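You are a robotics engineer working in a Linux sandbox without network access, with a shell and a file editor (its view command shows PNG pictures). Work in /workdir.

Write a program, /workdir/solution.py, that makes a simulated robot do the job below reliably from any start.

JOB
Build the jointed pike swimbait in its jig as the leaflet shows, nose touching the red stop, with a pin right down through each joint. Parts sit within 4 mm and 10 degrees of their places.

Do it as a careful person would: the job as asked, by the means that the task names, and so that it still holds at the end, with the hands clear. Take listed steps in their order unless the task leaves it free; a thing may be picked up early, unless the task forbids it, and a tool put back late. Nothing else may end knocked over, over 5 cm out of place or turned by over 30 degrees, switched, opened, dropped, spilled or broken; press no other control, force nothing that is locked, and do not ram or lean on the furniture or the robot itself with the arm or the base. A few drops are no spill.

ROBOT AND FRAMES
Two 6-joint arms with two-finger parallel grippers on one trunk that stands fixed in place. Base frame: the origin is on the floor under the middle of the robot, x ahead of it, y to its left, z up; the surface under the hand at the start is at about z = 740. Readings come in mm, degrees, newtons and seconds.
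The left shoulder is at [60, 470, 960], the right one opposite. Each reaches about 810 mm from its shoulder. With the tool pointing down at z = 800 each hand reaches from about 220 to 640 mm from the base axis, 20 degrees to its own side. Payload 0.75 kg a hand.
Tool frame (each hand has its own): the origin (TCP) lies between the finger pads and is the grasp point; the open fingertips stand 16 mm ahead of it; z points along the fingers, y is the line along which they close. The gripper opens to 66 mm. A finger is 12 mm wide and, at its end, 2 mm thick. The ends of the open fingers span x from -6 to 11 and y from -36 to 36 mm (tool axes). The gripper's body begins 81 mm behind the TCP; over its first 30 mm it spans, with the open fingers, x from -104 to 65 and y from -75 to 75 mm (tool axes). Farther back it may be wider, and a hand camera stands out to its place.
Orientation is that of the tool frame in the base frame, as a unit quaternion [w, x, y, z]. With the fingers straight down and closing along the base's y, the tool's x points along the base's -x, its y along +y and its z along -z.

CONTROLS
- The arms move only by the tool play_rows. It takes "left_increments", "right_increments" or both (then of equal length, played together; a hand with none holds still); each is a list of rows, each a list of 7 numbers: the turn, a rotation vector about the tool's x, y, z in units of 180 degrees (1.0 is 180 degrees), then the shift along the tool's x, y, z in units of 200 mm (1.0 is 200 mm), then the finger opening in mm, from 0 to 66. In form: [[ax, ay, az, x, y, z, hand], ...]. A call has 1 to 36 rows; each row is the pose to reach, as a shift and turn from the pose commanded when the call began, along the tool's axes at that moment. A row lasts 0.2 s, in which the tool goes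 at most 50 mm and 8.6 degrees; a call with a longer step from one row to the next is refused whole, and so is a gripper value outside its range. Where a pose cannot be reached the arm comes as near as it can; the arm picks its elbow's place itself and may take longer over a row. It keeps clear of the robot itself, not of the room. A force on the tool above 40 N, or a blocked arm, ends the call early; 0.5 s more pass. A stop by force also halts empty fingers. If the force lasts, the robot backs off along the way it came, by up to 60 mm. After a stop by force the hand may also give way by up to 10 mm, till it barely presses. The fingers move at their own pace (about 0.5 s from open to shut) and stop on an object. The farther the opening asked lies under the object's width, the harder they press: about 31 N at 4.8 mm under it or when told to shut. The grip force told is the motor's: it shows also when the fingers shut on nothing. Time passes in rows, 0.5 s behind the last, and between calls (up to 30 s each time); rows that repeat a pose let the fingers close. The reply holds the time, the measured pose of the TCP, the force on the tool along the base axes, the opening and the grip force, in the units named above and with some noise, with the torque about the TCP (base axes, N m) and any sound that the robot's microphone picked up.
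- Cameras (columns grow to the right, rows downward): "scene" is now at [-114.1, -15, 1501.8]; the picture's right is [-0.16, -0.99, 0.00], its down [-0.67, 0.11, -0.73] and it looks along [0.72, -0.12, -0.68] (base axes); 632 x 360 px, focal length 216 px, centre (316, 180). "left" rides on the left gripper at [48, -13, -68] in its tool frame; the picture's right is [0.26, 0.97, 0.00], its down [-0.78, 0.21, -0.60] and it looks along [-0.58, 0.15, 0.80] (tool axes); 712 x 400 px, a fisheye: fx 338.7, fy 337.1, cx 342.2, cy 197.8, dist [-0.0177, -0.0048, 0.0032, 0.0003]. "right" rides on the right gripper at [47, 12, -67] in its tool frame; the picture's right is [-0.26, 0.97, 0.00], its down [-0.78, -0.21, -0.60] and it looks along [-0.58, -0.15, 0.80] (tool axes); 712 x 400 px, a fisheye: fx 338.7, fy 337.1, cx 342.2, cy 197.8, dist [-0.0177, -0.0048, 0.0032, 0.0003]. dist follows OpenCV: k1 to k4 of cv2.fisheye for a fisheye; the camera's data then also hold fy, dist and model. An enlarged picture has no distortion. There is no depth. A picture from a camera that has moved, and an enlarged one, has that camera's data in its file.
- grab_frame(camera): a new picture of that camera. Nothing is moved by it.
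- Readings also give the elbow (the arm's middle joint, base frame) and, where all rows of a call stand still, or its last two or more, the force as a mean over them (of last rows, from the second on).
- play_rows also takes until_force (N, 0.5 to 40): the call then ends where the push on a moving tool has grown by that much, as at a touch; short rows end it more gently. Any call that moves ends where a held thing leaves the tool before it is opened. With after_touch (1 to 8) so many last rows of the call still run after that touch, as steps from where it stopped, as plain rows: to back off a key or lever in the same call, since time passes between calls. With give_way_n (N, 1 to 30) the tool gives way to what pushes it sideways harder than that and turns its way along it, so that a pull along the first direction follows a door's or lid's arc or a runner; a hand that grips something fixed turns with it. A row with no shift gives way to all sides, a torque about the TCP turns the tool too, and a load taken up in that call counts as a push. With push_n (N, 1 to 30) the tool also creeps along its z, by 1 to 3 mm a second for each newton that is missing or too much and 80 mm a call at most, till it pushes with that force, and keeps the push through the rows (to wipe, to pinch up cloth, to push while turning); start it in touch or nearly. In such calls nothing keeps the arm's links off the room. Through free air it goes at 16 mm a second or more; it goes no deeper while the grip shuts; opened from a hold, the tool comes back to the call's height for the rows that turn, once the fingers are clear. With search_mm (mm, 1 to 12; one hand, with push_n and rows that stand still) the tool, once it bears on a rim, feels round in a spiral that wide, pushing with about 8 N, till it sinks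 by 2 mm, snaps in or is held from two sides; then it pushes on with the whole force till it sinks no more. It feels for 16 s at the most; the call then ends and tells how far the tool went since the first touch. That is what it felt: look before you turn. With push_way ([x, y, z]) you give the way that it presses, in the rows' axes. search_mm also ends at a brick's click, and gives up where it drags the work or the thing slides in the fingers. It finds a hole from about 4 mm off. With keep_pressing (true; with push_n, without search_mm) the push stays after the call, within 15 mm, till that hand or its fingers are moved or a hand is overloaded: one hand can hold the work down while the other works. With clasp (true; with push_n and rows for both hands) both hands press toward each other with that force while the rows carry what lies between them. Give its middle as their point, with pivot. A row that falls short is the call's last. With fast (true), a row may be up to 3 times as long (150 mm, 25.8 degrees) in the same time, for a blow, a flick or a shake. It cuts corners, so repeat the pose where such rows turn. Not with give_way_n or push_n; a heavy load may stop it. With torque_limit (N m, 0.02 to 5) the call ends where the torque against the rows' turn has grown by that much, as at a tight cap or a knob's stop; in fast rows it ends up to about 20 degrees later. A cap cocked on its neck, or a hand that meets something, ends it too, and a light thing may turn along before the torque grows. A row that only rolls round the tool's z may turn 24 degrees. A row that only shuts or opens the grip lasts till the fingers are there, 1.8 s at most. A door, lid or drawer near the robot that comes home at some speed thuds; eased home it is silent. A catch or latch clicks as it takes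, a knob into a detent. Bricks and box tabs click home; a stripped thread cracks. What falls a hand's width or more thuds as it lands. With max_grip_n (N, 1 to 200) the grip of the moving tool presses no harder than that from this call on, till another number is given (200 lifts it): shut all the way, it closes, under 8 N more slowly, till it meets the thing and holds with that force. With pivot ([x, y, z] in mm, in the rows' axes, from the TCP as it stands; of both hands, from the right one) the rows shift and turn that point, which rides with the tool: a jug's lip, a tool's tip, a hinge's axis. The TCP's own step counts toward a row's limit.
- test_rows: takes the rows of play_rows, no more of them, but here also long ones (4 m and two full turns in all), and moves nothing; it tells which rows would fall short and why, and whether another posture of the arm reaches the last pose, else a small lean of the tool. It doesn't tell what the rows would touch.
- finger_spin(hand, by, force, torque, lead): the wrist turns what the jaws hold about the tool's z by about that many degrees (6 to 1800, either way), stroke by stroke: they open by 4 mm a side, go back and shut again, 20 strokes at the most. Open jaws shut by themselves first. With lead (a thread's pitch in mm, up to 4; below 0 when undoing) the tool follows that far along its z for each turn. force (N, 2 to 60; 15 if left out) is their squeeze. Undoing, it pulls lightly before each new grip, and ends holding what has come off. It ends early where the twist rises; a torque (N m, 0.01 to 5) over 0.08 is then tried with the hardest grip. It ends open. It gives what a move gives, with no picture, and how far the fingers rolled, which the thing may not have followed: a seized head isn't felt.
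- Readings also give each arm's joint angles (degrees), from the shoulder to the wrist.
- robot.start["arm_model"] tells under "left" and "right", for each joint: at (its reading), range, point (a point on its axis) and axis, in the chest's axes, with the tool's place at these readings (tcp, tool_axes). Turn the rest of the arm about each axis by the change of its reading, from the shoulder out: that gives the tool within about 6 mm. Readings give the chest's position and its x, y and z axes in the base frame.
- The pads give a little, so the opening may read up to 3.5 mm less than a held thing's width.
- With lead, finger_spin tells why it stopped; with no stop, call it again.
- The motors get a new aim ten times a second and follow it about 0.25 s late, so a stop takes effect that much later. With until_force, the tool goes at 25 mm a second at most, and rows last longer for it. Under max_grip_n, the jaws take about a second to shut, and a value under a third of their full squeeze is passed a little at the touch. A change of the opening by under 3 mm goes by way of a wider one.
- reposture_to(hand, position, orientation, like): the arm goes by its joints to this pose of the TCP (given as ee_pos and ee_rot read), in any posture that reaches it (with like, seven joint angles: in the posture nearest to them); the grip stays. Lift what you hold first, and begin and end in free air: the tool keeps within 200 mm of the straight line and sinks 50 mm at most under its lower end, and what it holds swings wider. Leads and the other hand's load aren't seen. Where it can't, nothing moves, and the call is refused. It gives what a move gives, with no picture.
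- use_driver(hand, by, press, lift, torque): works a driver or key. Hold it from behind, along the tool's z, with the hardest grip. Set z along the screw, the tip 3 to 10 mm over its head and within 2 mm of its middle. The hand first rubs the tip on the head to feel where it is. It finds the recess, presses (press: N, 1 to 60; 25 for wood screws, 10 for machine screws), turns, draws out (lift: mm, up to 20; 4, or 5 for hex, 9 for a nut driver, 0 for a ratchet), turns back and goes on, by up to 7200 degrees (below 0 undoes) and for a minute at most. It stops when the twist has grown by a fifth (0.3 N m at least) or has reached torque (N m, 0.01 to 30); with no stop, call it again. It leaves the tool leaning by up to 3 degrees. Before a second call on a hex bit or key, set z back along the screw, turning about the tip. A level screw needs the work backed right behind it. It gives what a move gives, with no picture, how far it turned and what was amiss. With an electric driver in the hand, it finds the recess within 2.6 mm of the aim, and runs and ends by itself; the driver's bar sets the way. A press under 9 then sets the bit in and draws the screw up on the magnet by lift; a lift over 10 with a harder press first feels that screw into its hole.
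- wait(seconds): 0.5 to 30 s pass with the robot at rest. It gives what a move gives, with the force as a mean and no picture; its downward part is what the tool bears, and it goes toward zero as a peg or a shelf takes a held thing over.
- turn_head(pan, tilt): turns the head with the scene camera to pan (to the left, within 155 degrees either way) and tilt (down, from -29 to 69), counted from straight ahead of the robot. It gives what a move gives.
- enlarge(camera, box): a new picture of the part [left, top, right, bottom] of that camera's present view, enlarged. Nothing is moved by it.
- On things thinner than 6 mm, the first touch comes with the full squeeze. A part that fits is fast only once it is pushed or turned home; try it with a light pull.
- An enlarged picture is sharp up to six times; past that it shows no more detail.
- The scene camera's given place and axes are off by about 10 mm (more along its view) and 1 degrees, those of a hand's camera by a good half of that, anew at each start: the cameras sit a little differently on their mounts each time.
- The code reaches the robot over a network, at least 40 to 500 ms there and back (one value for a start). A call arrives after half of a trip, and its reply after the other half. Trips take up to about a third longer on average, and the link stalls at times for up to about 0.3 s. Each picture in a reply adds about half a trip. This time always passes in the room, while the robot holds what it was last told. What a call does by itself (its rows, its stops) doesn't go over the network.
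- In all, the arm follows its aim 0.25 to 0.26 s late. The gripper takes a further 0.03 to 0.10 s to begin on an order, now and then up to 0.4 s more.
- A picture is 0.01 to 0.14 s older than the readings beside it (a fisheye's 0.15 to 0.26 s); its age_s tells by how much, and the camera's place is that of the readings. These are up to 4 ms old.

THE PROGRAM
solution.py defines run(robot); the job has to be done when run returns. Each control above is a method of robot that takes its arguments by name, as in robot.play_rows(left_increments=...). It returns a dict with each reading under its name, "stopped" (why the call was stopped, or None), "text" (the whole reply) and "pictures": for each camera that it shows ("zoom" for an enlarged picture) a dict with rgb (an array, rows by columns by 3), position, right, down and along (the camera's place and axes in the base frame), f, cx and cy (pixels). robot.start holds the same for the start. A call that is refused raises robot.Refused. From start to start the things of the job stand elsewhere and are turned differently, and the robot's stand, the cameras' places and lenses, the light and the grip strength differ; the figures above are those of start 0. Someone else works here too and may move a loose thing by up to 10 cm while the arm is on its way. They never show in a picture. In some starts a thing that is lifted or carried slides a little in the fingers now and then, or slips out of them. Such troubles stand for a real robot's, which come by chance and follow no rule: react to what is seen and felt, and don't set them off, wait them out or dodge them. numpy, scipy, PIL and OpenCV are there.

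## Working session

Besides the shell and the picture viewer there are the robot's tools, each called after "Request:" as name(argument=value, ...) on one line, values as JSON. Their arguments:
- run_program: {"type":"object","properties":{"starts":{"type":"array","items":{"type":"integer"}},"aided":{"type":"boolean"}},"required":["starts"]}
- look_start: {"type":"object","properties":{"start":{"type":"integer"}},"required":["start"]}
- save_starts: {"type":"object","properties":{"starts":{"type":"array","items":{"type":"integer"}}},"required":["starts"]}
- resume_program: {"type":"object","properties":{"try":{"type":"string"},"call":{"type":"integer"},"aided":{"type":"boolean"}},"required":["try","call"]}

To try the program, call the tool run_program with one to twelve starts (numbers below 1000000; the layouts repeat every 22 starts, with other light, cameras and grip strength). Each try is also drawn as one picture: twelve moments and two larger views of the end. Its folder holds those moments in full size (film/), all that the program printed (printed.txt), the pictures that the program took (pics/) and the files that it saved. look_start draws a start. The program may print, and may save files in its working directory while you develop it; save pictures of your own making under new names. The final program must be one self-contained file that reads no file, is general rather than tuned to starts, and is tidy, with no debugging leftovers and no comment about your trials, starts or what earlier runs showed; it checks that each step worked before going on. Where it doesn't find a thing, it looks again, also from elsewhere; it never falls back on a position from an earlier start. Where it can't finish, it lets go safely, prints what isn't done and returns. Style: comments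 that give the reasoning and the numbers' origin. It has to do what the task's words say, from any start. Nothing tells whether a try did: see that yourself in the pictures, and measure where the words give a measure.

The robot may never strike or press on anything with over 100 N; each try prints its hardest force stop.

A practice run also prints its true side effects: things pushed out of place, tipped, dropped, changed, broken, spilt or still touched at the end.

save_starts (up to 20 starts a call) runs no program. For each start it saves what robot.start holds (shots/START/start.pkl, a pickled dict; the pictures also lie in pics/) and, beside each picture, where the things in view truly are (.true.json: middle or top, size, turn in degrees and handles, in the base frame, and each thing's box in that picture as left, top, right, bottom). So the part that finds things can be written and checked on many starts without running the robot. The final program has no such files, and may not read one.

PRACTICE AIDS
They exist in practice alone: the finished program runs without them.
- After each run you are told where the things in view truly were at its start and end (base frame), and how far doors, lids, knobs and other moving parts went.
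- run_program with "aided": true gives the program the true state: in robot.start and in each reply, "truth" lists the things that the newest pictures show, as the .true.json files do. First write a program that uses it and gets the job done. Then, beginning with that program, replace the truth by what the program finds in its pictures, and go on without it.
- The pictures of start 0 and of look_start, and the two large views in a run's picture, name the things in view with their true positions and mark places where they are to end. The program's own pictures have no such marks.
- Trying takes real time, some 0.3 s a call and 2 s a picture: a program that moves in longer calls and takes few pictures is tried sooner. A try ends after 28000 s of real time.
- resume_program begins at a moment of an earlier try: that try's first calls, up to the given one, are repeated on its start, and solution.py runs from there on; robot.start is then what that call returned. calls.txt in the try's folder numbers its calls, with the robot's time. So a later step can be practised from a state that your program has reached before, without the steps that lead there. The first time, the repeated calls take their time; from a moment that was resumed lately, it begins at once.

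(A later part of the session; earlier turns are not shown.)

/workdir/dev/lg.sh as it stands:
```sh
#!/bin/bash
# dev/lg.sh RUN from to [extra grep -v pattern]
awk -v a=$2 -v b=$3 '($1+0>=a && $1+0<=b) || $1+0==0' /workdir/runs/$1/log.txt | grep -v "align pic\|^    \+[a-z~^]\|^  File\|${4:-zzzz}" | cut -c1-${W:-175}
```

```bash
cd /workdir && W=175 dev/lg.sh 025_start4 95 118 | sed 's/  */ /g'; echo; W=175 dev/lg.sh 025_start1 407 426 | sed 's/  */ /g' ; echo; grep -n "CHECKP" runs/025_start8/log.txt | tail -8; W=175 dev/lg.sh 025_start8 440 510 "glide" | sed 's/  */ /g'| head -50
```

```text
 95 140.5 settle l True 3 miss [-0.2 0.3 0.9] F[-5.1 4.7 0.9] w26.8 g26
 96 141.7 glide l miss [0.8 1.4 3. ] F[ 1.9 -1.5 9.8] w26.8 g26 held [83.8 1. 1.5] r[ 0.2 0. -0.1]
 97 142.7 fingers l F[ 0.9 -0.9 6.1] w27.4 g6
 98 144.2 glide l miss [ 2.2 -0.7 2.3] F[ 5.6 -7. -0.1] w27.3 g6 held [80.5 -1.1 0.8] r[ 0.1 -0.1 -0.1]
 99 145.8 glide l miss [ 2.2 -0.9 2.3] F[ 4.7 -4.5 1.1] w27.3 g6 held [74.5 -1.4 0.7] r[ 0. -0.1 0.1]
 100 147.6 glide l miss [ 2.6 -0.7 1.9] F[ 4. -5.2 2. ] w27.3 g6 held [69.1 -1. 0. ] r[ 0.2 -0.5 -0.1]
 101 149.2 glide l miss [ 2. -0.4 1.8] F[ 5.6 -8.5 2. ] w27.3 g5 held [62.4 -0.6 0.2] r[ 0.3 -0.2 -0.2]
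 102 150.7 glide l miss [ 0.9 0. -0.5] F[-3.8 -0.7 6.5] w27.4 g4 held [61.2 -0.4 -1.9] r[-0.3 0.3 -0.4]
 104 152.8 fingers l F[-1.8 0.7 0.7] w44.2 g0
 105 154.4 glide l miss [0.3 1.1 0.1] F[ 0.3 0.4 -3.3] w44.2 g0 
 106 154.4 track chest pics [26] 0.60 [63. -1.2 -0.2] r[-0.1 -0.1 -0.3] moved [-0.9 0.1 -0.1 -0.1 0.1 -0.3]
 106 154.4 HOME chest misfit 0.6 [ 0.8 -1.2 0.5] r[-0.8 0.4 -0.6] [63. -1.3 -0.2] r[-0.1 -0.1 -0.3]
 106 154.4 === CHECKPOINT pin 1 real 183 cpu 20
 106 154.4 TRUTH head [38 -1 21] y0 t0; chest seg [94 -2 22] y0 t0; tail segm [-202 15 3] y60 t0;
 106 154.4 take pin 1 left at [ 0. 0. -3.] tilt 55 camera down
 107 158.0 travel l [310.6 69.5 84.7] r[-43.3 118.9 22.5] miss [0.7 0.2 1.1] q [-48. 62. 44. -5. 20. 3.] F[-2.7 3.4 0.8] w66.0 g0
 108 158.0 track pin 1 pics [27] 0.00 [317.3 75.2 23.5] r[0. 0. 0.] moved [ 0. 0. 0. -0. -0. 0.]
 108 158.0 NOT TAKEN
 112 163.1 survey head [ 0.8 -1.2 0.5] r[-0.8 0.4 -0.6]; chest [63. -1.3 -0.2] r[-0.1 -0.1 -0.3]; belly [ 14.8 -132.6 -28.6] r[ 2.2 0.6 50.9]; tail [-218. -8.2 -17.
 112 163.1 TROUBLE the pin 1 is nowhere to be seen
 112 163.1 === CHECKPOINT pin 1 real 196 cpu 23
 112 163.1 TRUTH head [38 -1 21] y0 t0; chest seg [94 -2 22] y0 t0; tail segm [-202 15 3] y60 t0;
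 115 163.1 survey head [ 0.8 -1.2 0.5] r[-0.8 0.4 -0.6]; chest [63. -1.3 -0.2] r[-0.1 -0.1 -0.3]; belly [ 14.7 -132.5 -28.6] r[ 2.4 0.7 50.9]; tail [-218. -8.1 -17.
 115 163.1 TROUBLE the pin 1 is nowhere to be seen
 115 163.1 === CHECKPOINT pin 1 real 202 cpu 25
 115 163.1 TRUTH head [38 -1 21] y0 t0; chest seg [94 -2 22] y0 t0; tail segm [-202 15 3] y60 t0;
 118 163.1 survey head [ 0.8 -1.2 0.5] r[-0.8 0.4 -0.6]; chest [63. -1.3 -0.2] r[-0.1 -0.1 -0.3]; belly [ 14.8 -133. -27.9] r[ 2.5 0.7 50.8]; tail [-218. -8.1 -17.
 118 163.1 TROUBLE the pin 1 is nowhere to be seen
 118 163.1 === CHECKPOINT end
 118 163.1 TRUTH head [38 -1 21] y0 t0; chest seg [94 -2 22] y0 t0; tail segm [-202 15 3] y60 t0;
 118 163.1 real 208 s, 37 pictures

 407 576.5 track dorsal fin pics [85] 0.83 [197.2 115.2 7.3] r[-0.1 -0.2 -0.6] moved [ 0.2 0.3 0.3 -0.2 0.1 -0.6]
 408 578.4 glide r miss [ 0.3 -0.9 0.3] F[ 1.3 -0.9 2.1] w19.8 g0 
 408 578.4 settle r True 1 miss [ 0.3 -0.9 0.3] F[ 1.3 -0.9 2.1] w19.8 g0
 409 578.4 track dorsal fin pics [86] 0.81 [197.7 115. 7.1] r[ 0. 0.2 -0.8] moved [-0.2 -0.5 -0.3 0.4 -0.2 -0.2]
 410 580.0 glide r miss [0.1 0.6 0.2] F[-6.4 -2.9 1.8] w19.8 g0 
 410 580.0 settle r True 1 miss [0.1 0.6 0.2] F[-6.4 -2.9 1.8] w19.8 g0
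 413 583.2 sink r True 3 miss [0.1 1.8 0.8] F[-2.9 -0.7 1.4] w19.8 g0
 414 585.5 fingers r F[-4.7 -3.8 4.8] w5.3 g11
 415 587.2 glide r miss [ 2.3 -3.2 -20. ] F[ 13. 9.7 -12. ] w4.8 g11 held [200.2 112.8 8.9] r[ 9.7 -1.2 -11.7]
 416 588.2 fingers r F[ 9.3 5.2 -10.9] w3.9 g33
 417 589.9 REPLY play_rows stopped in row 4 (right hand): the force on the tool passed its limit at 40 N (the readings are from after the stop); the commanded pose is now the
 417 589.9 TROUBLE the right arm was stopped (stopped in row 4 (right hand): the force on the tool passed its limit at 40 N (the readings are from after the stop); the comman
 418 591.9 glide r miss [ 4.1 -9. -49.8] F[ 26. 16.6 -15.2] w3.0 g33 held [207.3 98.1 10.2] r[ 4.7 -4.3 -11.9]
 418 591.9 === CHECKPOINT dorsal fin real 678 cpu 48
 418 591.9 TRUTH head [40 0 21] y0 t0; chest seg [96 0 22] y0 t0; belly seg [142 -2 22] y1 t0; tail segm [188 -2 21] y0 t1; tail fin [234 -3 24] y1 t6; hinge pin [70 
 421 602.1 travel r [201.6 -2.6 113.7] r[-160.2 -0.2 76.9] miss [0.5 2.1 2.1] q [ 35. 42. 74. 60. 48. -92.] F[ 4.7 4.1 -1.7] w2.8 g34
 426 606.7 grip dorsal fin pics [89, 90] 0.63 moved (tool axes) [-1.2 0.1 1.6 0.2 -2.8 -0.8]
 426 606.7 SIGHT dorsal fin [89, 90] tip [-5.4 14.8 43.5] axis [ 4.5 -2.7] host [161.2 2.1 0.9] r[4.3 1. 0.2] ['0.60', '0.68', '0.64', '0.56']

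377: 361  441.2 === CHECKPOINT tail real 508 cpu 29
445: 426  551.4 === CHECKPOINT pin 3 real 617 cpu 41
482: 464  601.6 === CHECKPOINT tail fin real 680 cpu 46
501: 478  625.1 === CHECKPOINT tail fin real 707 cpu 49
506: 480  630.3 === CHECKPOINT tail fin real 715 cpu 50
534: 502  659.4 === CHECKPOINT dorsal fin real 767 cpu 59
544: 508  675.2 === CHECKPOINT dorsal fin real 780 cpu 60
548: 509  675.2 === CHECKPOINT end
 443 575.6 grip pin 3 pics [80, 81] 0.72 moved (tool axes) [-1.8 -0.3 -1.7 -0.4 -0.5 0.3]
 443 575.6 SIGHT pin 3 [80, 81] tip [ 2.4 3.3 23. ] axis [0.2 1.6] host [111.9 0.9 0.1] r[-0.6 -0.6 0.1] ['0.33', '0.81', '0.74', '0.58']
 446 582.1 sink r True 2 miss [-0.6 -0.5 -0.4] F[0.4 1.3 2. ] w6.2 g32
 448 585.5 sink r True 1 miss [1.2 1.3 0.3] F[ 1.4 -0.1 1.5] w6.2 g32
 450 589.1 sink r True 1 miss [ 0. -0.3 -0.5] F[-0.8 -0.2 1.7] w6.2 g32
 450 589.1 land r True 7 miss [ 0. -0.3 -0.5] F[-0.8 -0.2 1.7] w6.2 g32
 452 589.1 grip pin 3 pics [82, 83] 0.74 moved (tool axes) [ 0.6 0.1 -0.8 -0. -1.3 -0. ]
 452 589.1 SIGHT pin 3 [82, 83] tip [ 0. -0.8 3.2] axis [ 0.3 -0.1] host [111.8 0.7 0.1] r[-0.5 -0.3 0.7] ['0.67', '0.82', '0.75', '0.73']
 456 594.2 sink r True 4 miss [-0.1 -0.7 0.4] F[0.2 2. 2. ] w6.2 g32
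 460 598.1 sink r True 4 miss [ 0.1 -0.9 -0.6] F[ 0.6 -0.2 2. ] w6.2 g32
 462 600.0 fingers r F[-2.3 -1.4 -0.4] w23.2 g0
 464 601.6 track pin 3 pics [84] 0.71 [161.6 0.9 47.4] r[-1. -0.3 1.8] moved [0. 0. 0.3 0.1 0.5 0. ]
 464 601.6 === CHECKPOINT tail fin real 680 cpu 46
 464 601.6 TRUTH head [38 -2 21] y0 t0; chest seg [94 -1 22] y0 t0; belly seg [140 0 22] y2 t0; tail segm [186 2 21] y2 t0; hinge pin [68 -1 25] y79 t0; hinge pin [244 
 464 601.6 take tail fin right at [45. 0. 13.] tilt 52 camera up
 466 610.1 travel r [131.7 111.5 77.4] r[ -8.5 -129. -18.1] miss [-0.3 2.9 1.6] q [ 32. 61. 45. 50. 39. 100.] F[-3.8 -2.8 0.7] w65.8 g0
 467 610.1 track tail fin pics [85] 0.78 [ 78.1 115.2 5.8] r[-0.5 2.2 0.4] moved [ 0.8 -1.1 0.3 2.2 0.5 0.4]
 468 611.8 settle r True 1 miss [0.5 0.1 0.2] F[-6.6 -4.6 1.8] w19.2 g0
 469 611.8 track tail fin pics [86] 0.77 [ 78.3 115.1 5.5] r[-0.4 1.6 0.4] moved [-0.1 -0.2 -0.1 -0.5 -0.1 -0. ]
 470 613.4 settle r True 1 miss [-0.5 0.6 -0.3] F[-7.2 -3.6 2. ] w19.2 g0
 473 616.3 sink r True 3 miss [0.3 0.9 0.4] F[1.5 0.7 1.1] w19.2 g0
 474 618.6 fingers r F[-2. -2.1 3.3] w5.3 g11
 476 621.1 fingers r F[ 8.3 7.5 -7.9] w3.7 g32
 477 623.2 REPLY play_rows stopped in row 4 (right hand): the arm was blocked; the commanded pose is now the measured one ["right joints allow a turn about the tool's z of: [
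 477 623.2 TROUBLE the right arm was stopped (stopped in row 4 (right hand): the arm was blocked; the commanded pose is now the measured one)
 478 625.1 === CHECKPOINT tail fin real 707 cpu 49
 478 625.1 TRUTH head [38 0 21] y0 t0; chest seg [94 -1 22] y0 t0; belly seg [140 -1 22] y2 t0; tail segm [184 1 21] y2 t0; hinge pin [68 -1 25] y79 t0; hinge pin [238 
 479 628.3 REPLY play_rows stopped in row 5 (right hand): the force on the tool passed its limit at 40 N (the readings are from after the stop); the commanded pose is now the
 479 628.3 TROUBLE the right arm was stopped (stopped in row 5 (right hand): the force on the tool passed its limit at 40 N (the readings are from after the stop); the comman
 480 630.3 === CHECKPOINT tail fin real 715 cpu 50
 480 630.3 TRUTH head [38 8 21] y1 t0; chest seg [94 2 22] y1 t0; belly seg [140 -1 22] y3 t0; tail segm [184 -4 21] y3 t0; hinge pin [162 -3 25] y93 t0; hinge pin [6
 481 633.5 travel r [259.4 4.7 93.5] r[ 1.2 -132.5 1.5] miss [-7.2 3.1 -0.9] q [23. 37. 86. 62. 53. 75.] F[0.6 1. 1. ] w2.6 g32
 486 637.1 grip tail fin pics [89, 90] 0.69 moved (tool axes) [ 1.2 0.4 6.8 -0.3 -8.5 -0.6]
 486 637.1 SIGHT tail fin [89, 90] tip [-4.7 3. 18.6] axis [-9.3 -0.4] host [155.2 8. -0.2] r[ 2.5 -1. -2.1] ['0.64', '0.74', '0.13', '0.34']
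 490 647.7 sink r True 2 miss [ 0.4 0.2 -0.5] F[-1.7 -1.5 1.9] w2.6 g32
 490 647.7 land r True 4 miss [ 0.4 0.2 -0.5] F[-1.7 -1.5 1.9] w2.6 g32
 492 647.7 grip tail fin pics [91, 92] 0.68 moved (tool axes) [ 2.7 0.2 2.2 0.2 -1.4 -1. ]
 492 647.7 SIGHT tail fin [91, 92] tip [ 0.5 0.1 -2.6] axis [-5.3 -3.1] host [153.8 7.2 -0.2] r[ 1.3 -1. -2.9] ['0.73', '0.81', '0.17', '0.24']
 493 651.2 sink r True 1 miss [ 0.5 -0. 0.9] F[-2.5 -0.3 1.3] w2.6 g32
 498 656.1 sink r True 5 miss [-0.1 -1.4 0.1] F[-4.3 -0.5 2.9] w2.6 g32
 500 657.8 fingers r F[-0.3 -0.5 0.1] w19.5 g0
 502 659.4 track tail fin pics [93] 0.55 [198.8 -0.4 -2. ] r[ 3.7 -9.3 7. ] moved [ -0.2 0.2 -20.1 -8.5 -0.9 9.2]
 502 659.4 === CHECKPOINT dorsal fin real 767 cpu 59
 502 659.4 TRUTH head [38 8 21] y1 t0; chest seg [94 2 22] y0 t1; belly seg [140 -1 22] y3 t0; tail segm [184 -4 21] y3 t0; hinge pin [162 -3 25] y93 t0; hinge pin [6
 502 659.4 take dorsal fin right at [ 4. 0. 10.] tilt 41 camera up
 503 662.2 travel r [211.1 113.5 79.5] r[ -3.6 -139.7 -9.8] miss [-6.7 4.8 2.2] q [ 26. 58. 45. 40. 55. 102.] F[-8. -4.2 0.4] w65.9 g0
 504 662.2 track dorsal fin pics [94] 0.02 [197.4 115.5 7. ] r[ 0. 0.1 -0.6] moved [ 0.5 0.1 0. 0.1 -0. -0.6]
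 504 662.2 NOT TAKEN
 508 675.2 survey head [ 0.4 -2.8 0.6] r[1.9 0.9 1. ]; chest [60.4 -3.2 0.1] r[-0.9 -0. 1.1]; belly [112.1 -4.2 0.3] r[-0.6 -0.4 2.4]; tail [151.8 6.9 -0.3] r[ 2.5
 508 675.2 TROUBLE the dorsal fin is nowhere to be seen
```

View /workdir/runs/025_start8/film.png

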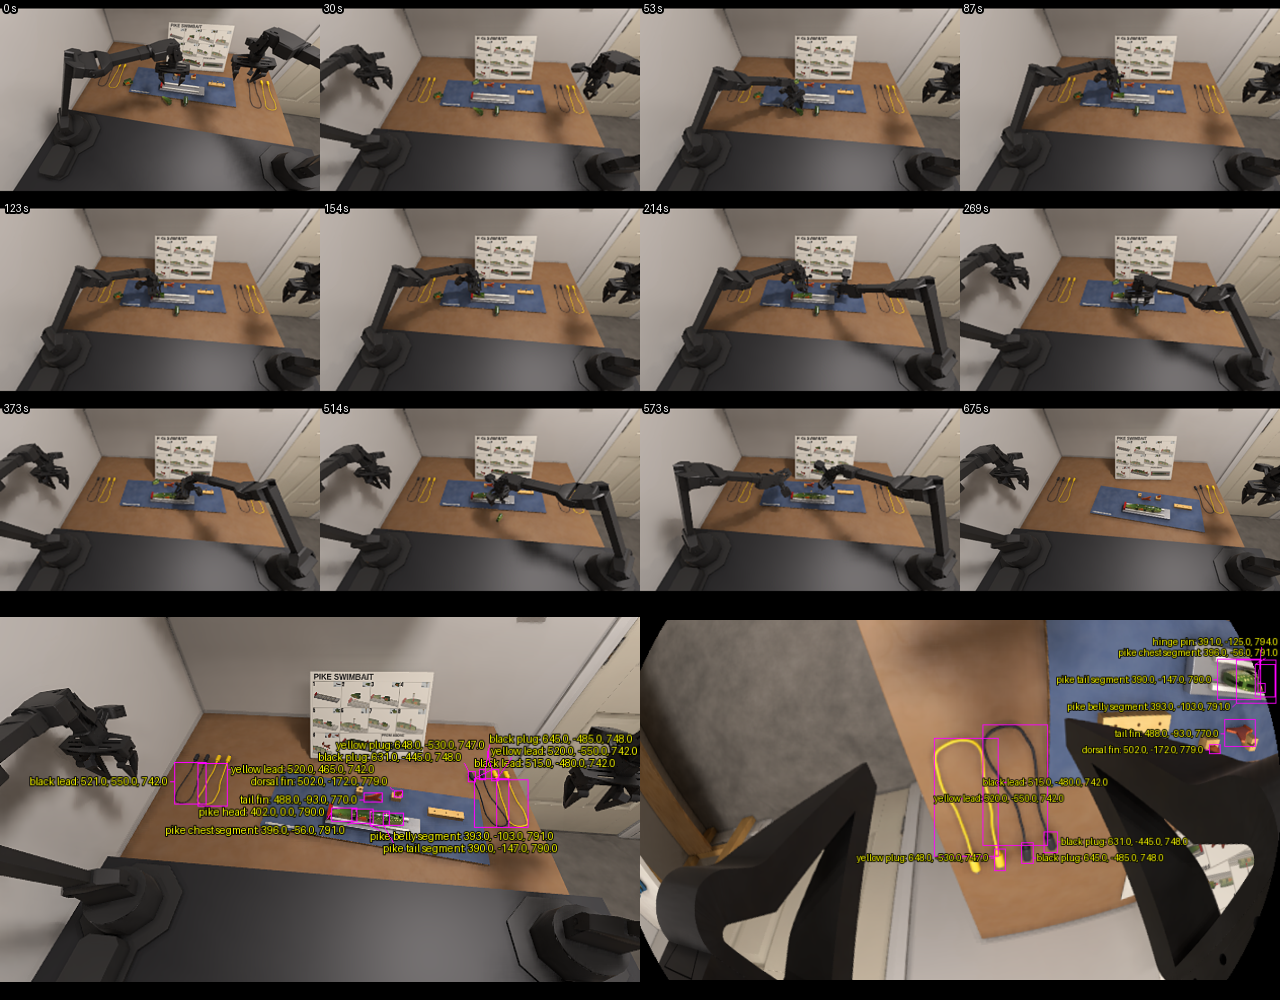

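```bash
cd /workdir && wc -l src/*.py dev/*.py
```

```text
   104 src/a_geometry.py
   179 src/b_shape.py
   131 src/c_parts.py
   233 src/d_vision.py
   344 src/e_arm.py
    95 src/f_find.py
   230 src/g_plan.py
   342 src/h_hands.py
   206 src/i_job.py
     1 dev/_resume.py
    15 dev/a5.py
    24 dev/a5b.py
    24 dev/base.py
     7 dev/build.py
   102 dev/dbg.py
    13 dev/e1.py
    22 dev/e2.py
    17 dev/e3.py
    28 dev/e4.py
    15 dev/e5.py
    13 dev/e6.py
    27 dev/f1.py
    21 dev/f2.py
    34 dev/f3.py
    42 dev/f4.py
    24 dev/f5.py
    15 dev/f6.py
    19 dev/f7.py
    18 dev/f8.py
    10 dev/g1.py
    17 dev/g2.py
    10 dev/g3.py
    17 dev/g4.py
     8 dev/g5.py
    82 dev/lib.py
    18 dev/load.py
    10 dev/log.py
    55 dev/mock.py
    15 dev/mont.py
     5 dev/mv.py
    19 dev/plot.py
     5 dev/res.py
    83 dev/shapes_p.py
    18 dev/show.py
     5 dev/sub.py
    19 dev/t1.py
    36 dev/t2.py
    27 dev/x1.py
    21 dev/x2.py
    18 dev/x3.py
    34 dev/x4.py
    29 dev/x5.py
    13 dev/x6.py
    24 dev/x7.py
    25 dev/x8.py
  2968 total
```

```bash
cd /workdir && cat src/a_geometry.py src/b_shape.py src/c_parts.py
```

```text
import collections
import contextlib
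import itertools

import cv2
import numpy as np
from scipy.linalg import block_diag
from scipy.spatial import ConvexHull
from scipy.spatial.distance import cdist
from scipy.spatial.transform import Rotation

# ---------------------------------------------------------------------------------------------
# Poses are 4 x 4 matrices, or stacks of them. Lengths are mm; angles are degrees, except in
# rotation vectors. A twist is a shift and a rotation vector, both along the room's axes.
# ---------------------------------------------------------------------------------------------

X, Y, Z = np.eye(3)


def norm(vectors):
    return np.linalg.norm(vectors, axis=-1)


def unit(vectors):
    vectors = np.asarray(vectors, float)
    return vectors / (norm(vectors)[..., None] + 1e-12)


def pose(place=(0, 0, 0), axes=np.eye(3)):
    result = np.zeros(np.broadcast_shapes(np.shape(place)[:-1], np.shape(axes)[:-2]) + (4, 4))
    result[..., :3, :3], result[..., :3, 3], result[..., 3, 3] = axes, place, 1
    return result


def place_of(frame):
    return frame[..., :3, 3]


def axes_of(frame):
    return frame[..., :3, :3]


def turn(axis, degrees):
    """The rotation about a unit axis, as a 3 x 3 matrix."""
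    x, y, z = axis
    cross = np.array([[0, -z, y], [z, 0, -x], [-y, x, 0]])
    angle = np.radians(degrees)[..., None, None]
    return np.eye(3) + np.sin(angle) * cross + (1 - np.cos(angle)) * (cross @ cross)


def spin(vectors):
    return Rotation.from_rotvec(np.reshape(vectors, (-1, 3))).as_matrix().reshape(np.shape(vectors) + (3,))


def rotation_vector(frame):
    return Rotation.from_matrix(axes_of(frame)).as_rotvec()


def angle_between(a, b):
    cosine = (np.sum(axes_of(a) * axes_of(b), (-1, -2)) - 1) / 2
    return np.degrees(np.arccos(np.clip(cosine, -1, 1)))


def angle_of(u, v):
    return np.degrees(np.arccos(np.clip(np.sum(unit(u) * unit(v), -1), -1, 1)))


def inverse(frame):
    return np.linalg.inv(frame)


def carry(frame, points):
    """The points, given in a frame, in the room. A stack of frames takes a list of points."""
    points = np.asarray(points, float)
    place = place_of(frame) if points.ndim == 1 else place_of(frame)[..., None, :]
    return points @ np.swapaxes(axes_of(frame), -1, -2) + place


def shifted(frame, offset):
    return pose(place_of(frame) + offset, axes_of(frame))


def turned_about(frame, rotation, centre):
    arm = (place_of(frame) - centre)[..., None]
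    return pose(centre + (rotation @ arm)[..., 0], rotation @ axes_of(frame))


def twisted(frame, twist, centre):
    return shifted(turned_about(frame, spin(twist[..., 3:]), centre), twist[..., :3])


def twist_between(old, new, point=(0, 0, 0)):
    """The twist that takes one pose to another, about a point given in their own frame."""
    return np.r_[carry(new, point) - carry(old, point), rotation_vector(new @ inverse(old))]


def between(a, b, shares):
    """Poses on the straight way from a to b."""
    return twisted(a, np.asarray(shares)[..., None] * twist_between(a, b), place_of(a))


def grid(*values):
    """All combinations of the values, one flat array for each."""
    return [column.ravel() for column in np.meshgrid(*values, indexing='ij')]

# ---------------------------------------------------------------------------------------------
# Shapes: convex solids less convex cuts. A shape tells which of its edges a camera sees.
# ---------------------------------------------------------------------------------------------


def planes_of(points):
    """The faces of the points' hull as rows [normal, offset]; inside, every row gives < 0."""
    planes = ConvexHull(np.reshape(points, (-1, 3))).equations
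    return planes[np.unique(planes.round(4) + 0.0, axis=0, return_index=True)[1]]


def span(planes, starts, ends):
    """The shares of the way from start to end at which each line enters and leaves a solid."""
    first = starts @ planes[:, :3].T + planes[:, 3]
    fall = first - (ends @ planes[:, :3].T + planes[:, 3])
    share = first / np.where(np.abs(fall) < 1e-9, 1e-9, fall)
    inward = fall > -1e-9
    return np.where(inward, share, 0).max(1), np.where(inward, 1, share).min(1)


def circle(u, v, radius, corners=24):
    angles = np.linspace(0, 2 * np.pi, corners, endpoint=False)
    return np.c_[u + radius * np.cos(angles), v + radius * np.sin(angles)]


def rectangle(u0, u1, v0, v1):
    return np.array([[u0, v0], [u1, v0], [u1, v1], [u0, v1]], float)


def ring(outline, axis, level):
    """A flat outline, given in the two other coordinates, set at a level of an axis (0 to 2)."""
    return np.insert(np.asarray(outline, float), axis, level, axis=1)


class Shape:
    SKIN = 0.25  # mm by which solids shrink in the test of sight, so that an edge can't hide itself
    WAYS = unit([way for way in itertools.product((-1, 0, 1), repeat=3) if any(way)])

    def __init__(self, spacing=1.0):
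        self.spacing = spacing
        self.solids, self.cuts, self.skins, self.corners = [], [], [], []
        self.edges = np.zeros((0, 6))

    def dots(self, line, closed):
        """Evenly spaced points on a polyline, each with the line's direction there."""
        line = np.vstack([line, line[:1]]) if closed else np.asarray(line, float)
        run = np.r_[0, np.cumsum(norm(np.diff(line, axis=0)))]
        count = max(1, int(round(run[-1] / self.spacing)))
        at = (np.arange(count) + 0.5) * run[-1] / count
        piece = np.searchsorted(run, at) - 1
        along = unit(line[piece + 1] - line[piece])
        return np.c_[line[piece] + along * (at - run[piece])[:, None], along]

    def add_edge(self, line, closed=False):
        self.edges = np.vstack([self.edges, self.dots(line, closed)])

    def add_solid(self, points):
        self.solids.append(planes_of(points))
        self.corners.append(np.reshape(points, (-1, 3)))

    def block(self, near, far):
        """A convex solid with sharp edges between two rings."""
        self.add_solid([near, far])
        self.add_edge(near, True)
        self.add_edge(far, True)
        for a, b in zip(near, far):
            self.add_edge([a, b])

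    def prism(self, outline, axis, low, high):
        self.block(ring(outline, axis, low), ring(outline, axis, high))

    def box(self, x0, x1, y0, y1, z0, z1):
        self.prism(rectangle(x0, x1, y0, y1), 2, z0, z1)

    def loft(self, rings, rims=(0, -1)):
        """A convex solid with a smooth skin over some rings; those in rims are sharp edges."""
        rings = np.asarray(rings, float)
        self.add_solid(rings)
        for index in rims:
            self.add_edge(rings[index], True)
        for a, b in zip(rings[:-1], rings[1:]):
            count = max(1, int(round(norm(b - a).mean() / self.spacing)))
            points = a + (b - a) * ((np.arange(count) + 0.5) / count)[:, None, None]
            normals = unit(np.cross(np.roll(points, -1, 1) - np.roll(points, 1, 1), b - a))
            self.skins.append(np.concatenate([points, normals], 2))

    def cut(self, outline, axis, low, high):
        """Takes a prism out of the solids given so far."""
        near, far = ring(outline, axis, low), ring(outline, axis, high)
        self.cuts.append(planes_of([near, far]))
        self.add_edge(near, True)
        self.add_edge(far, True)
        self.add_rims(self.dots(near, True), far[0] - near[0])
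        if len(outline) < 12:  # else it stands for a round hole
            for a, b, following in zip(near, far, np.roll(near, -1, 0)):
                self.add_edge([a, b])
                self.add_rims(self.dots([a, b], False), following - a)

    def add_rims(self, dots, sweep):
        """Adds the edges where a wall, swept from a line of dots, comes out through a solid's skin."""
        starts = [dots[:, :3] + step * dots[:, 3:] for step in (-0.05, 0.05)]
        for solid in self.solids:
            (enter0, leave0), (enter1, leave1) = (span(solid, s, s + sweep) for s in starts)
            for share0, share1 in ((enter0, enter1), (leave0, leave1)):
                a, b = starts[0] + share0[:, None] * sweep, starts[1] + share1[:, None] * sweep
                hit = (enter0 < leave0) & (enter1 < leave1) & (share0 > 0) & (share0 < 1) & (norm(b - a) < 0.15)
                self.edges = np.vstack([self.edges, np.c_[(a + b) / 2, unit(b - a)][hit]])

    @staticmethod
    def depth_in(pieces, points):
        """How deep each point lies in any of the convex pieces; outside it is negative."""
        depth = np.full(points.shape[:-1], -np.inf)
        for planes in pieces:
            depth = np.maximum(depth, -(points @ planes[:, :3].T + planes[:, 3]).max(-1))
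        return depth

    def holds(self, points):
        return (self.depth_in(self.solids, points) > -1e-3) & (self.depth_in(self.cuts, points) < 0)

    def done(self):
        """Drops the seams: round a true edge, the part fills neither all, half nor none of a circle."""
        along = self.edges[:, 3:]
        first = unit(np.cross(along, [0.31, 0.57, 0.76]))
        round_it = circle(0, 0, 0.35, 20)
        probes = (self.edges[:, None, :3] + round_it[:, :1] * first[:, None]
                  + round_it[:, 1:] * np.cross(along, first)[:, None])
        filled = self.holds(probes).sum(1)
        self.edges = self.edges[(filled > 1) & (filled < 19) & (abs(filled - 10) > 1)]
        self.reaches = np.array([(corners @ self.WAYS.T).max(0) for corners in self.corners])
        self.corners = np.vstack(self.corners)
        self.surface = np.vstack([self.edges[::3, :3], *(skin[::3, ::3, :3].reshape(-1, 3) for skin in self.skins)])
        self.low, self.high = self.corners.min(0), self.corners.max(0)
        self.centre = (self.low + self.high) / 2
        self.radius = norm(self.corners - self.centre).max()
        return self

    def distance(self, points):
        """A lower bound on each point's distance: each solid counts as cut flat in 26 directions."""
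        along = np.float32(points @ self.WAYS.T)
        return np.min([(along - np.float32(reach)).max(-1) for reach in self.reaches], 0)

    def hides(self, points, eye):
        """Whether the shape lies between each point and the eye."""
        hidden = np.zeros(len(points), bool)
        sight = eye - points
        nearest = np.clip(np.sum((self.centre - points) * sight, 1) / np.sum(sight ** 2, 1), 0, 1)
        close = norm(points + nearest[:, None] * sight - self.centre) < self.radius
        points, margin = points[close], np.array([0, 0, 0, self.SKIN])
        gaps = [span(cut - margin, points, eye[None]) for cut in self.cuts]
        for solid in self.solids:
            enter, leave = span(solid + margin, points, eye[None])
            for share in [enter] + [end for _, end in gaps]:
                blocked = (share >= enter) & (share < leave)
                for begin, end in gaps:
                    blocked &= (share < begin) | (share >= end)
                hidden[close] |= blocked
        return hidden

    def outline(self, eye):
        """Points on edges and on the skins' horizons, each with the way across it as seen from the eye."""
        points, sight = [self.edges[:, :3]], unit(self.edges[:, :3] - eye)
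        across = [np.cross(sight, self.edges[:, 3:])]
        for skin in self.skins:
            facing = np.sum((skin[..., :3] - eye) * skin[..., 3:], -1)
            following = np.roll(facing, -1, 1)
            flips = facing * following < 0
            share = (facing[flips] / (facing[flips] - following[flips]))[:, None]
            horizon = skin[flips] * (1 - share) + np.roll(skin, -1, 1)[flips] * share
            horizon = horizon[self.depth_in(self.cuts, horizon[:, :3]) < 0]
            points.append(horizon[:, :3])
            across.append(horizon[:, 3:])
        points, across = np.vstack(points), np.vstack(across)
        # An edge that points at the eye has no direction in the picture.
        clear = norm(across) > 0.25
        points, across = points[clear], unit(across[clear])
        seen = ~self.hides(points, eye)
        return points[seen], across[seen]



# ---------------------------------------------------------------------------------------------
# The kit, measured in close pictures. Each part's x runs from nose to tail and its z upward.
# ---------------------------------------------------------------------------------------------

EYE_X = 5.3  # the hole in a tongue, from the tongue's tip
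HOLE_X = {'head': 67.0, 'chest': 55.5, 'belly': 50.5}  # the pin's hole over a fork
SEAT_Z = 40.5  # the floor of the recess round that hole, on which the pin's head comes to rest
PIN_HEAD, PIN_LENGTH = 6.0, 42.0
DORSAL_SLOT_X, BEAD_SLOT_X = 28.3, 47.1


def oval(half_width, top, bottom, floor=0.0):
    """A segment's cross-section: a superellipse of power 2.7 with a flat underside."""
    u, v = circle(0, 0, 1, 48).T
    u, v = np.sign(u) * abs(u) ** (2 / 2.7), np.sign(v) * abs(v) ** (2 / 2.7)
    return np.c_[half_width * u, np.maximum((top + bottom + (top - bottom) * v) / 2, floor)]


def segment_shape(name, sections):
    shape, end = Shape(), sections[-1][0]
    shape.loft([ring(oval(*section), 0, x) for x, *section in sections])
    if name != 'head':
        shape.box(0, 15, -5.2, 5.2, 13, 26.9)
        shape.cut(circle(EYE_X, 0, 2.65), 2, 12, 28)
    if name == 'tail':
        shape.cut(rectangle(DORSAL_SLOT_X - 7.7, DORSAL_SLOT_X + 7.7, -2.36, 2.36), 2, 26, 50)
        shape.cut(rectangle(BEAD_SLOT_X - 3.8, BEAD_SLOT_X + 3.8, -3.85, 3.85), 2, 11.3, 50)
        shape.cut(rectangle(BEAD_SLOT_X, end + 1, -1.78, 1.78), 2, 11.3, 50)
    else:
        shape.cut(rectangle(HOLE_X[name] - 5.8, end + 1, 12, 28), 1, -20, 20)
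        shape.cut(circle(HOLE_X[name], 0, 4.15), 2, SEAT_Z, 50)
        shape.cut(circle(HOLE_X[name], 0, 2.05), 2, 3, SEAT_Z)
    return shape.done()


def rod(stations):
    return [ring(circle(0, 0, radius), 2, z) for z, radius in stations]


def pin_shape():
    """Its origin is on top of the head."""
    shape = Shape(0.7)
    shape.loft(rod([(-PIN_HEAD, 3.4), (0.5 - PIN_HEAD, 3.6), (-0.5, 3.6), (0, 3.4)]))
    shape.loft(rod([(6 - PIN_LENGTH, 1.75), (-PIN_HEAD, 1.75)]), rims=())
    shape.loft(rod([(-PIN_LENGTH, 0.4), (3.2 - PIN_LENGTH, 1.9), (6 - PIN_LENGTH, 1.75)]), rims=(0,))  # the barbed point
    return shape.done()


def tail_fin_shape():
    """Its origin is in the middle of the bead."""
    shape = Shape()
    shape.loft(rod([(-10.3, 1.75), (-9.85, 2.8), (-8.8, 3.25), (8.8, 3.25), (9.85, 2.8), (10.3, 1.75)]), rims=(1, 4))
    shape.box(2, 10, -1.2, 1.2, -9, 9)
    shape.prism([[10, -8.4], [25.3, -10.5], [41.3, 0], [25.3, 10.5], [10, 8.4]], 1, -1.84, 1.84)
    lobe = np.array([[25.3, 0], [41.3, 0], [56.3, 17.6], [56.3, 19.8], [53.9, 22.1], [25.3, 10.5]])
    for side in (-1, 1):
        shape.prism(lobe * [1, side], 1, -1.84, 1.84)
    return shape.done()


def dorsal_fin_shape():
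    """Its origin is where the tab meets the blade."""
    shape = Shape()
    shape.box(-7.3, 7.3, -1.6, 1.6, -15, 0)
    shape.prism([[-10.6, 0], [3.1, 16.6], [9.8, 20.4], [12.1, 19.4], [14.3, 11.4], [12.8, 0]], 1, -1.75, 1.75)
    return shape.done()


SHAPES = {
    'head': segment_shape('head', [(0, 4.15, 17.0, 9.95), (7.9, 8.05, 21.7, 4.6), (19.9, 10.35, 26.45, 0.4),
                                   (33.8, 12.4, 32.4, -2.5), (53.6, 13.65, 39.95, -2.2), (73.5, 14.05, 43.2, -2.1)]),
    'chest': segment_shape('chest', [(14.9, 14.0, 43.05, -2.2), (38, 13.9, 44.8, -2.6), (62, 14.0, 45.15, -2.2)]),
    'belly': segment_shape('belly', [(14.9, 14.0, 44.85, -2.4), (35, 13.5, 44.3, -2.4), (57, 12.6, 42.7, -2.4)]),
    'tail': segment_shape('tail', [(15, 12.5, 42.6, -2.3), (36, 10.8, 37.6, -2.3), (56, 8.0, 32.5, 4.5, 7.3)]),
    'pin': pin_shape(),
    'tail fin': tail_fin_shape(),
    'dorsal fin': dorsal_fin_shape(),
}
SEGMENTS = ('head', 'chest', 'belly', 'tail')

# The bench is the board with all that is fixed to it. Its origin is on the floor of the jig's
# channel at the face of the red stop, its x runs along the channel and its y away from the robot.
TABLE_Z, BOARD_Z, CHANNEL_Z = 740.0, 751.0, 767.6
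BOARD = (-213.0, 467.0, -75.4, 165.2)
HOLDERS = {'pin 1': (317.3, 75.2, 23.5), 'pin 2': (352.3, 75.2, 23.5), 'pin 3': (387.3, 75.2, 23.5),
           'tail fin': (77, 114.5, 4.5), 'dorsal fin': (197.5, 115, 7)}


def bench_shape():
    shape, foot = Shape(2.5), BOARD_Z - CHANNEL_Z
    shape.box(-13.8, 272, -35, 35, foot, 0)
    shape.box(-11.4, 0, -23.9, 23.9, 0, 21.6)
    for side in (-1, 1):
        rail = np.array([[14.9, 0], [24.3, 0], [24.3, 9], [16.8, 9], [14.9, 5.5]])
        shape.prism(rail * [side, 1], 0, 0, 237)
    shape.box(299.2, 405.4, 63.1, 87.4, foot, -1.1)  # the pins' rack
    shape.box(64.2, 85.1, 103.5, 127.5, foot, 4.6)  # the tail fin's holder
    shape.box(180.9, 213.1, 103.5, 127.5, foot, 0.7)  # the dorsal fin's holder
    shape.spacing = 8
    shape.box(*BOARD, foot - 1.5, foot)  # of the board, only the blue mat's edge shows well
    return shape.done()


def plain_box(*bounds):
    shape = Shape(1000)
    shape.box(*bounds)
    return shape.done()


def finger_shape(side):
    """A finger in the tool's frame with the gripper shut; only the edges of its last 40 mm are used."""
    def section(z, x0, x1, inner, outer):
        return ring(rectangle(x0, x1, side * inner, side * outer), 2, z)

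    shape, tip, root = Shape(), section(16, -2.4, 7.7, 0, 1), section(-25, -17.2, 15.5, 4.1, 20)
    shape.add_solid([tip, root])
    shape.add_solid([root, section(-32, -19.7, 22.5, 4.1, 23), section(-41, -22, 26.5, 4.1, 25),
                     section(-53, -23, 21.5, 5.1, 26)])
    shape.add_edge(tip)
    for a, b in zip(tip, root):
        shape.add_edge([a, b])
    shape.done()
    for x in (-7.2, 5.9):  # the rim of the opening in its inner face
        shape.add_edge([[1.2, side * 1.85, -2.4], [x, side * 4.1, -25]])
    return shape


BENCH = bench_shape()
FINGERS = {side: finger_shape(side) for side in (-1, 1)}
```

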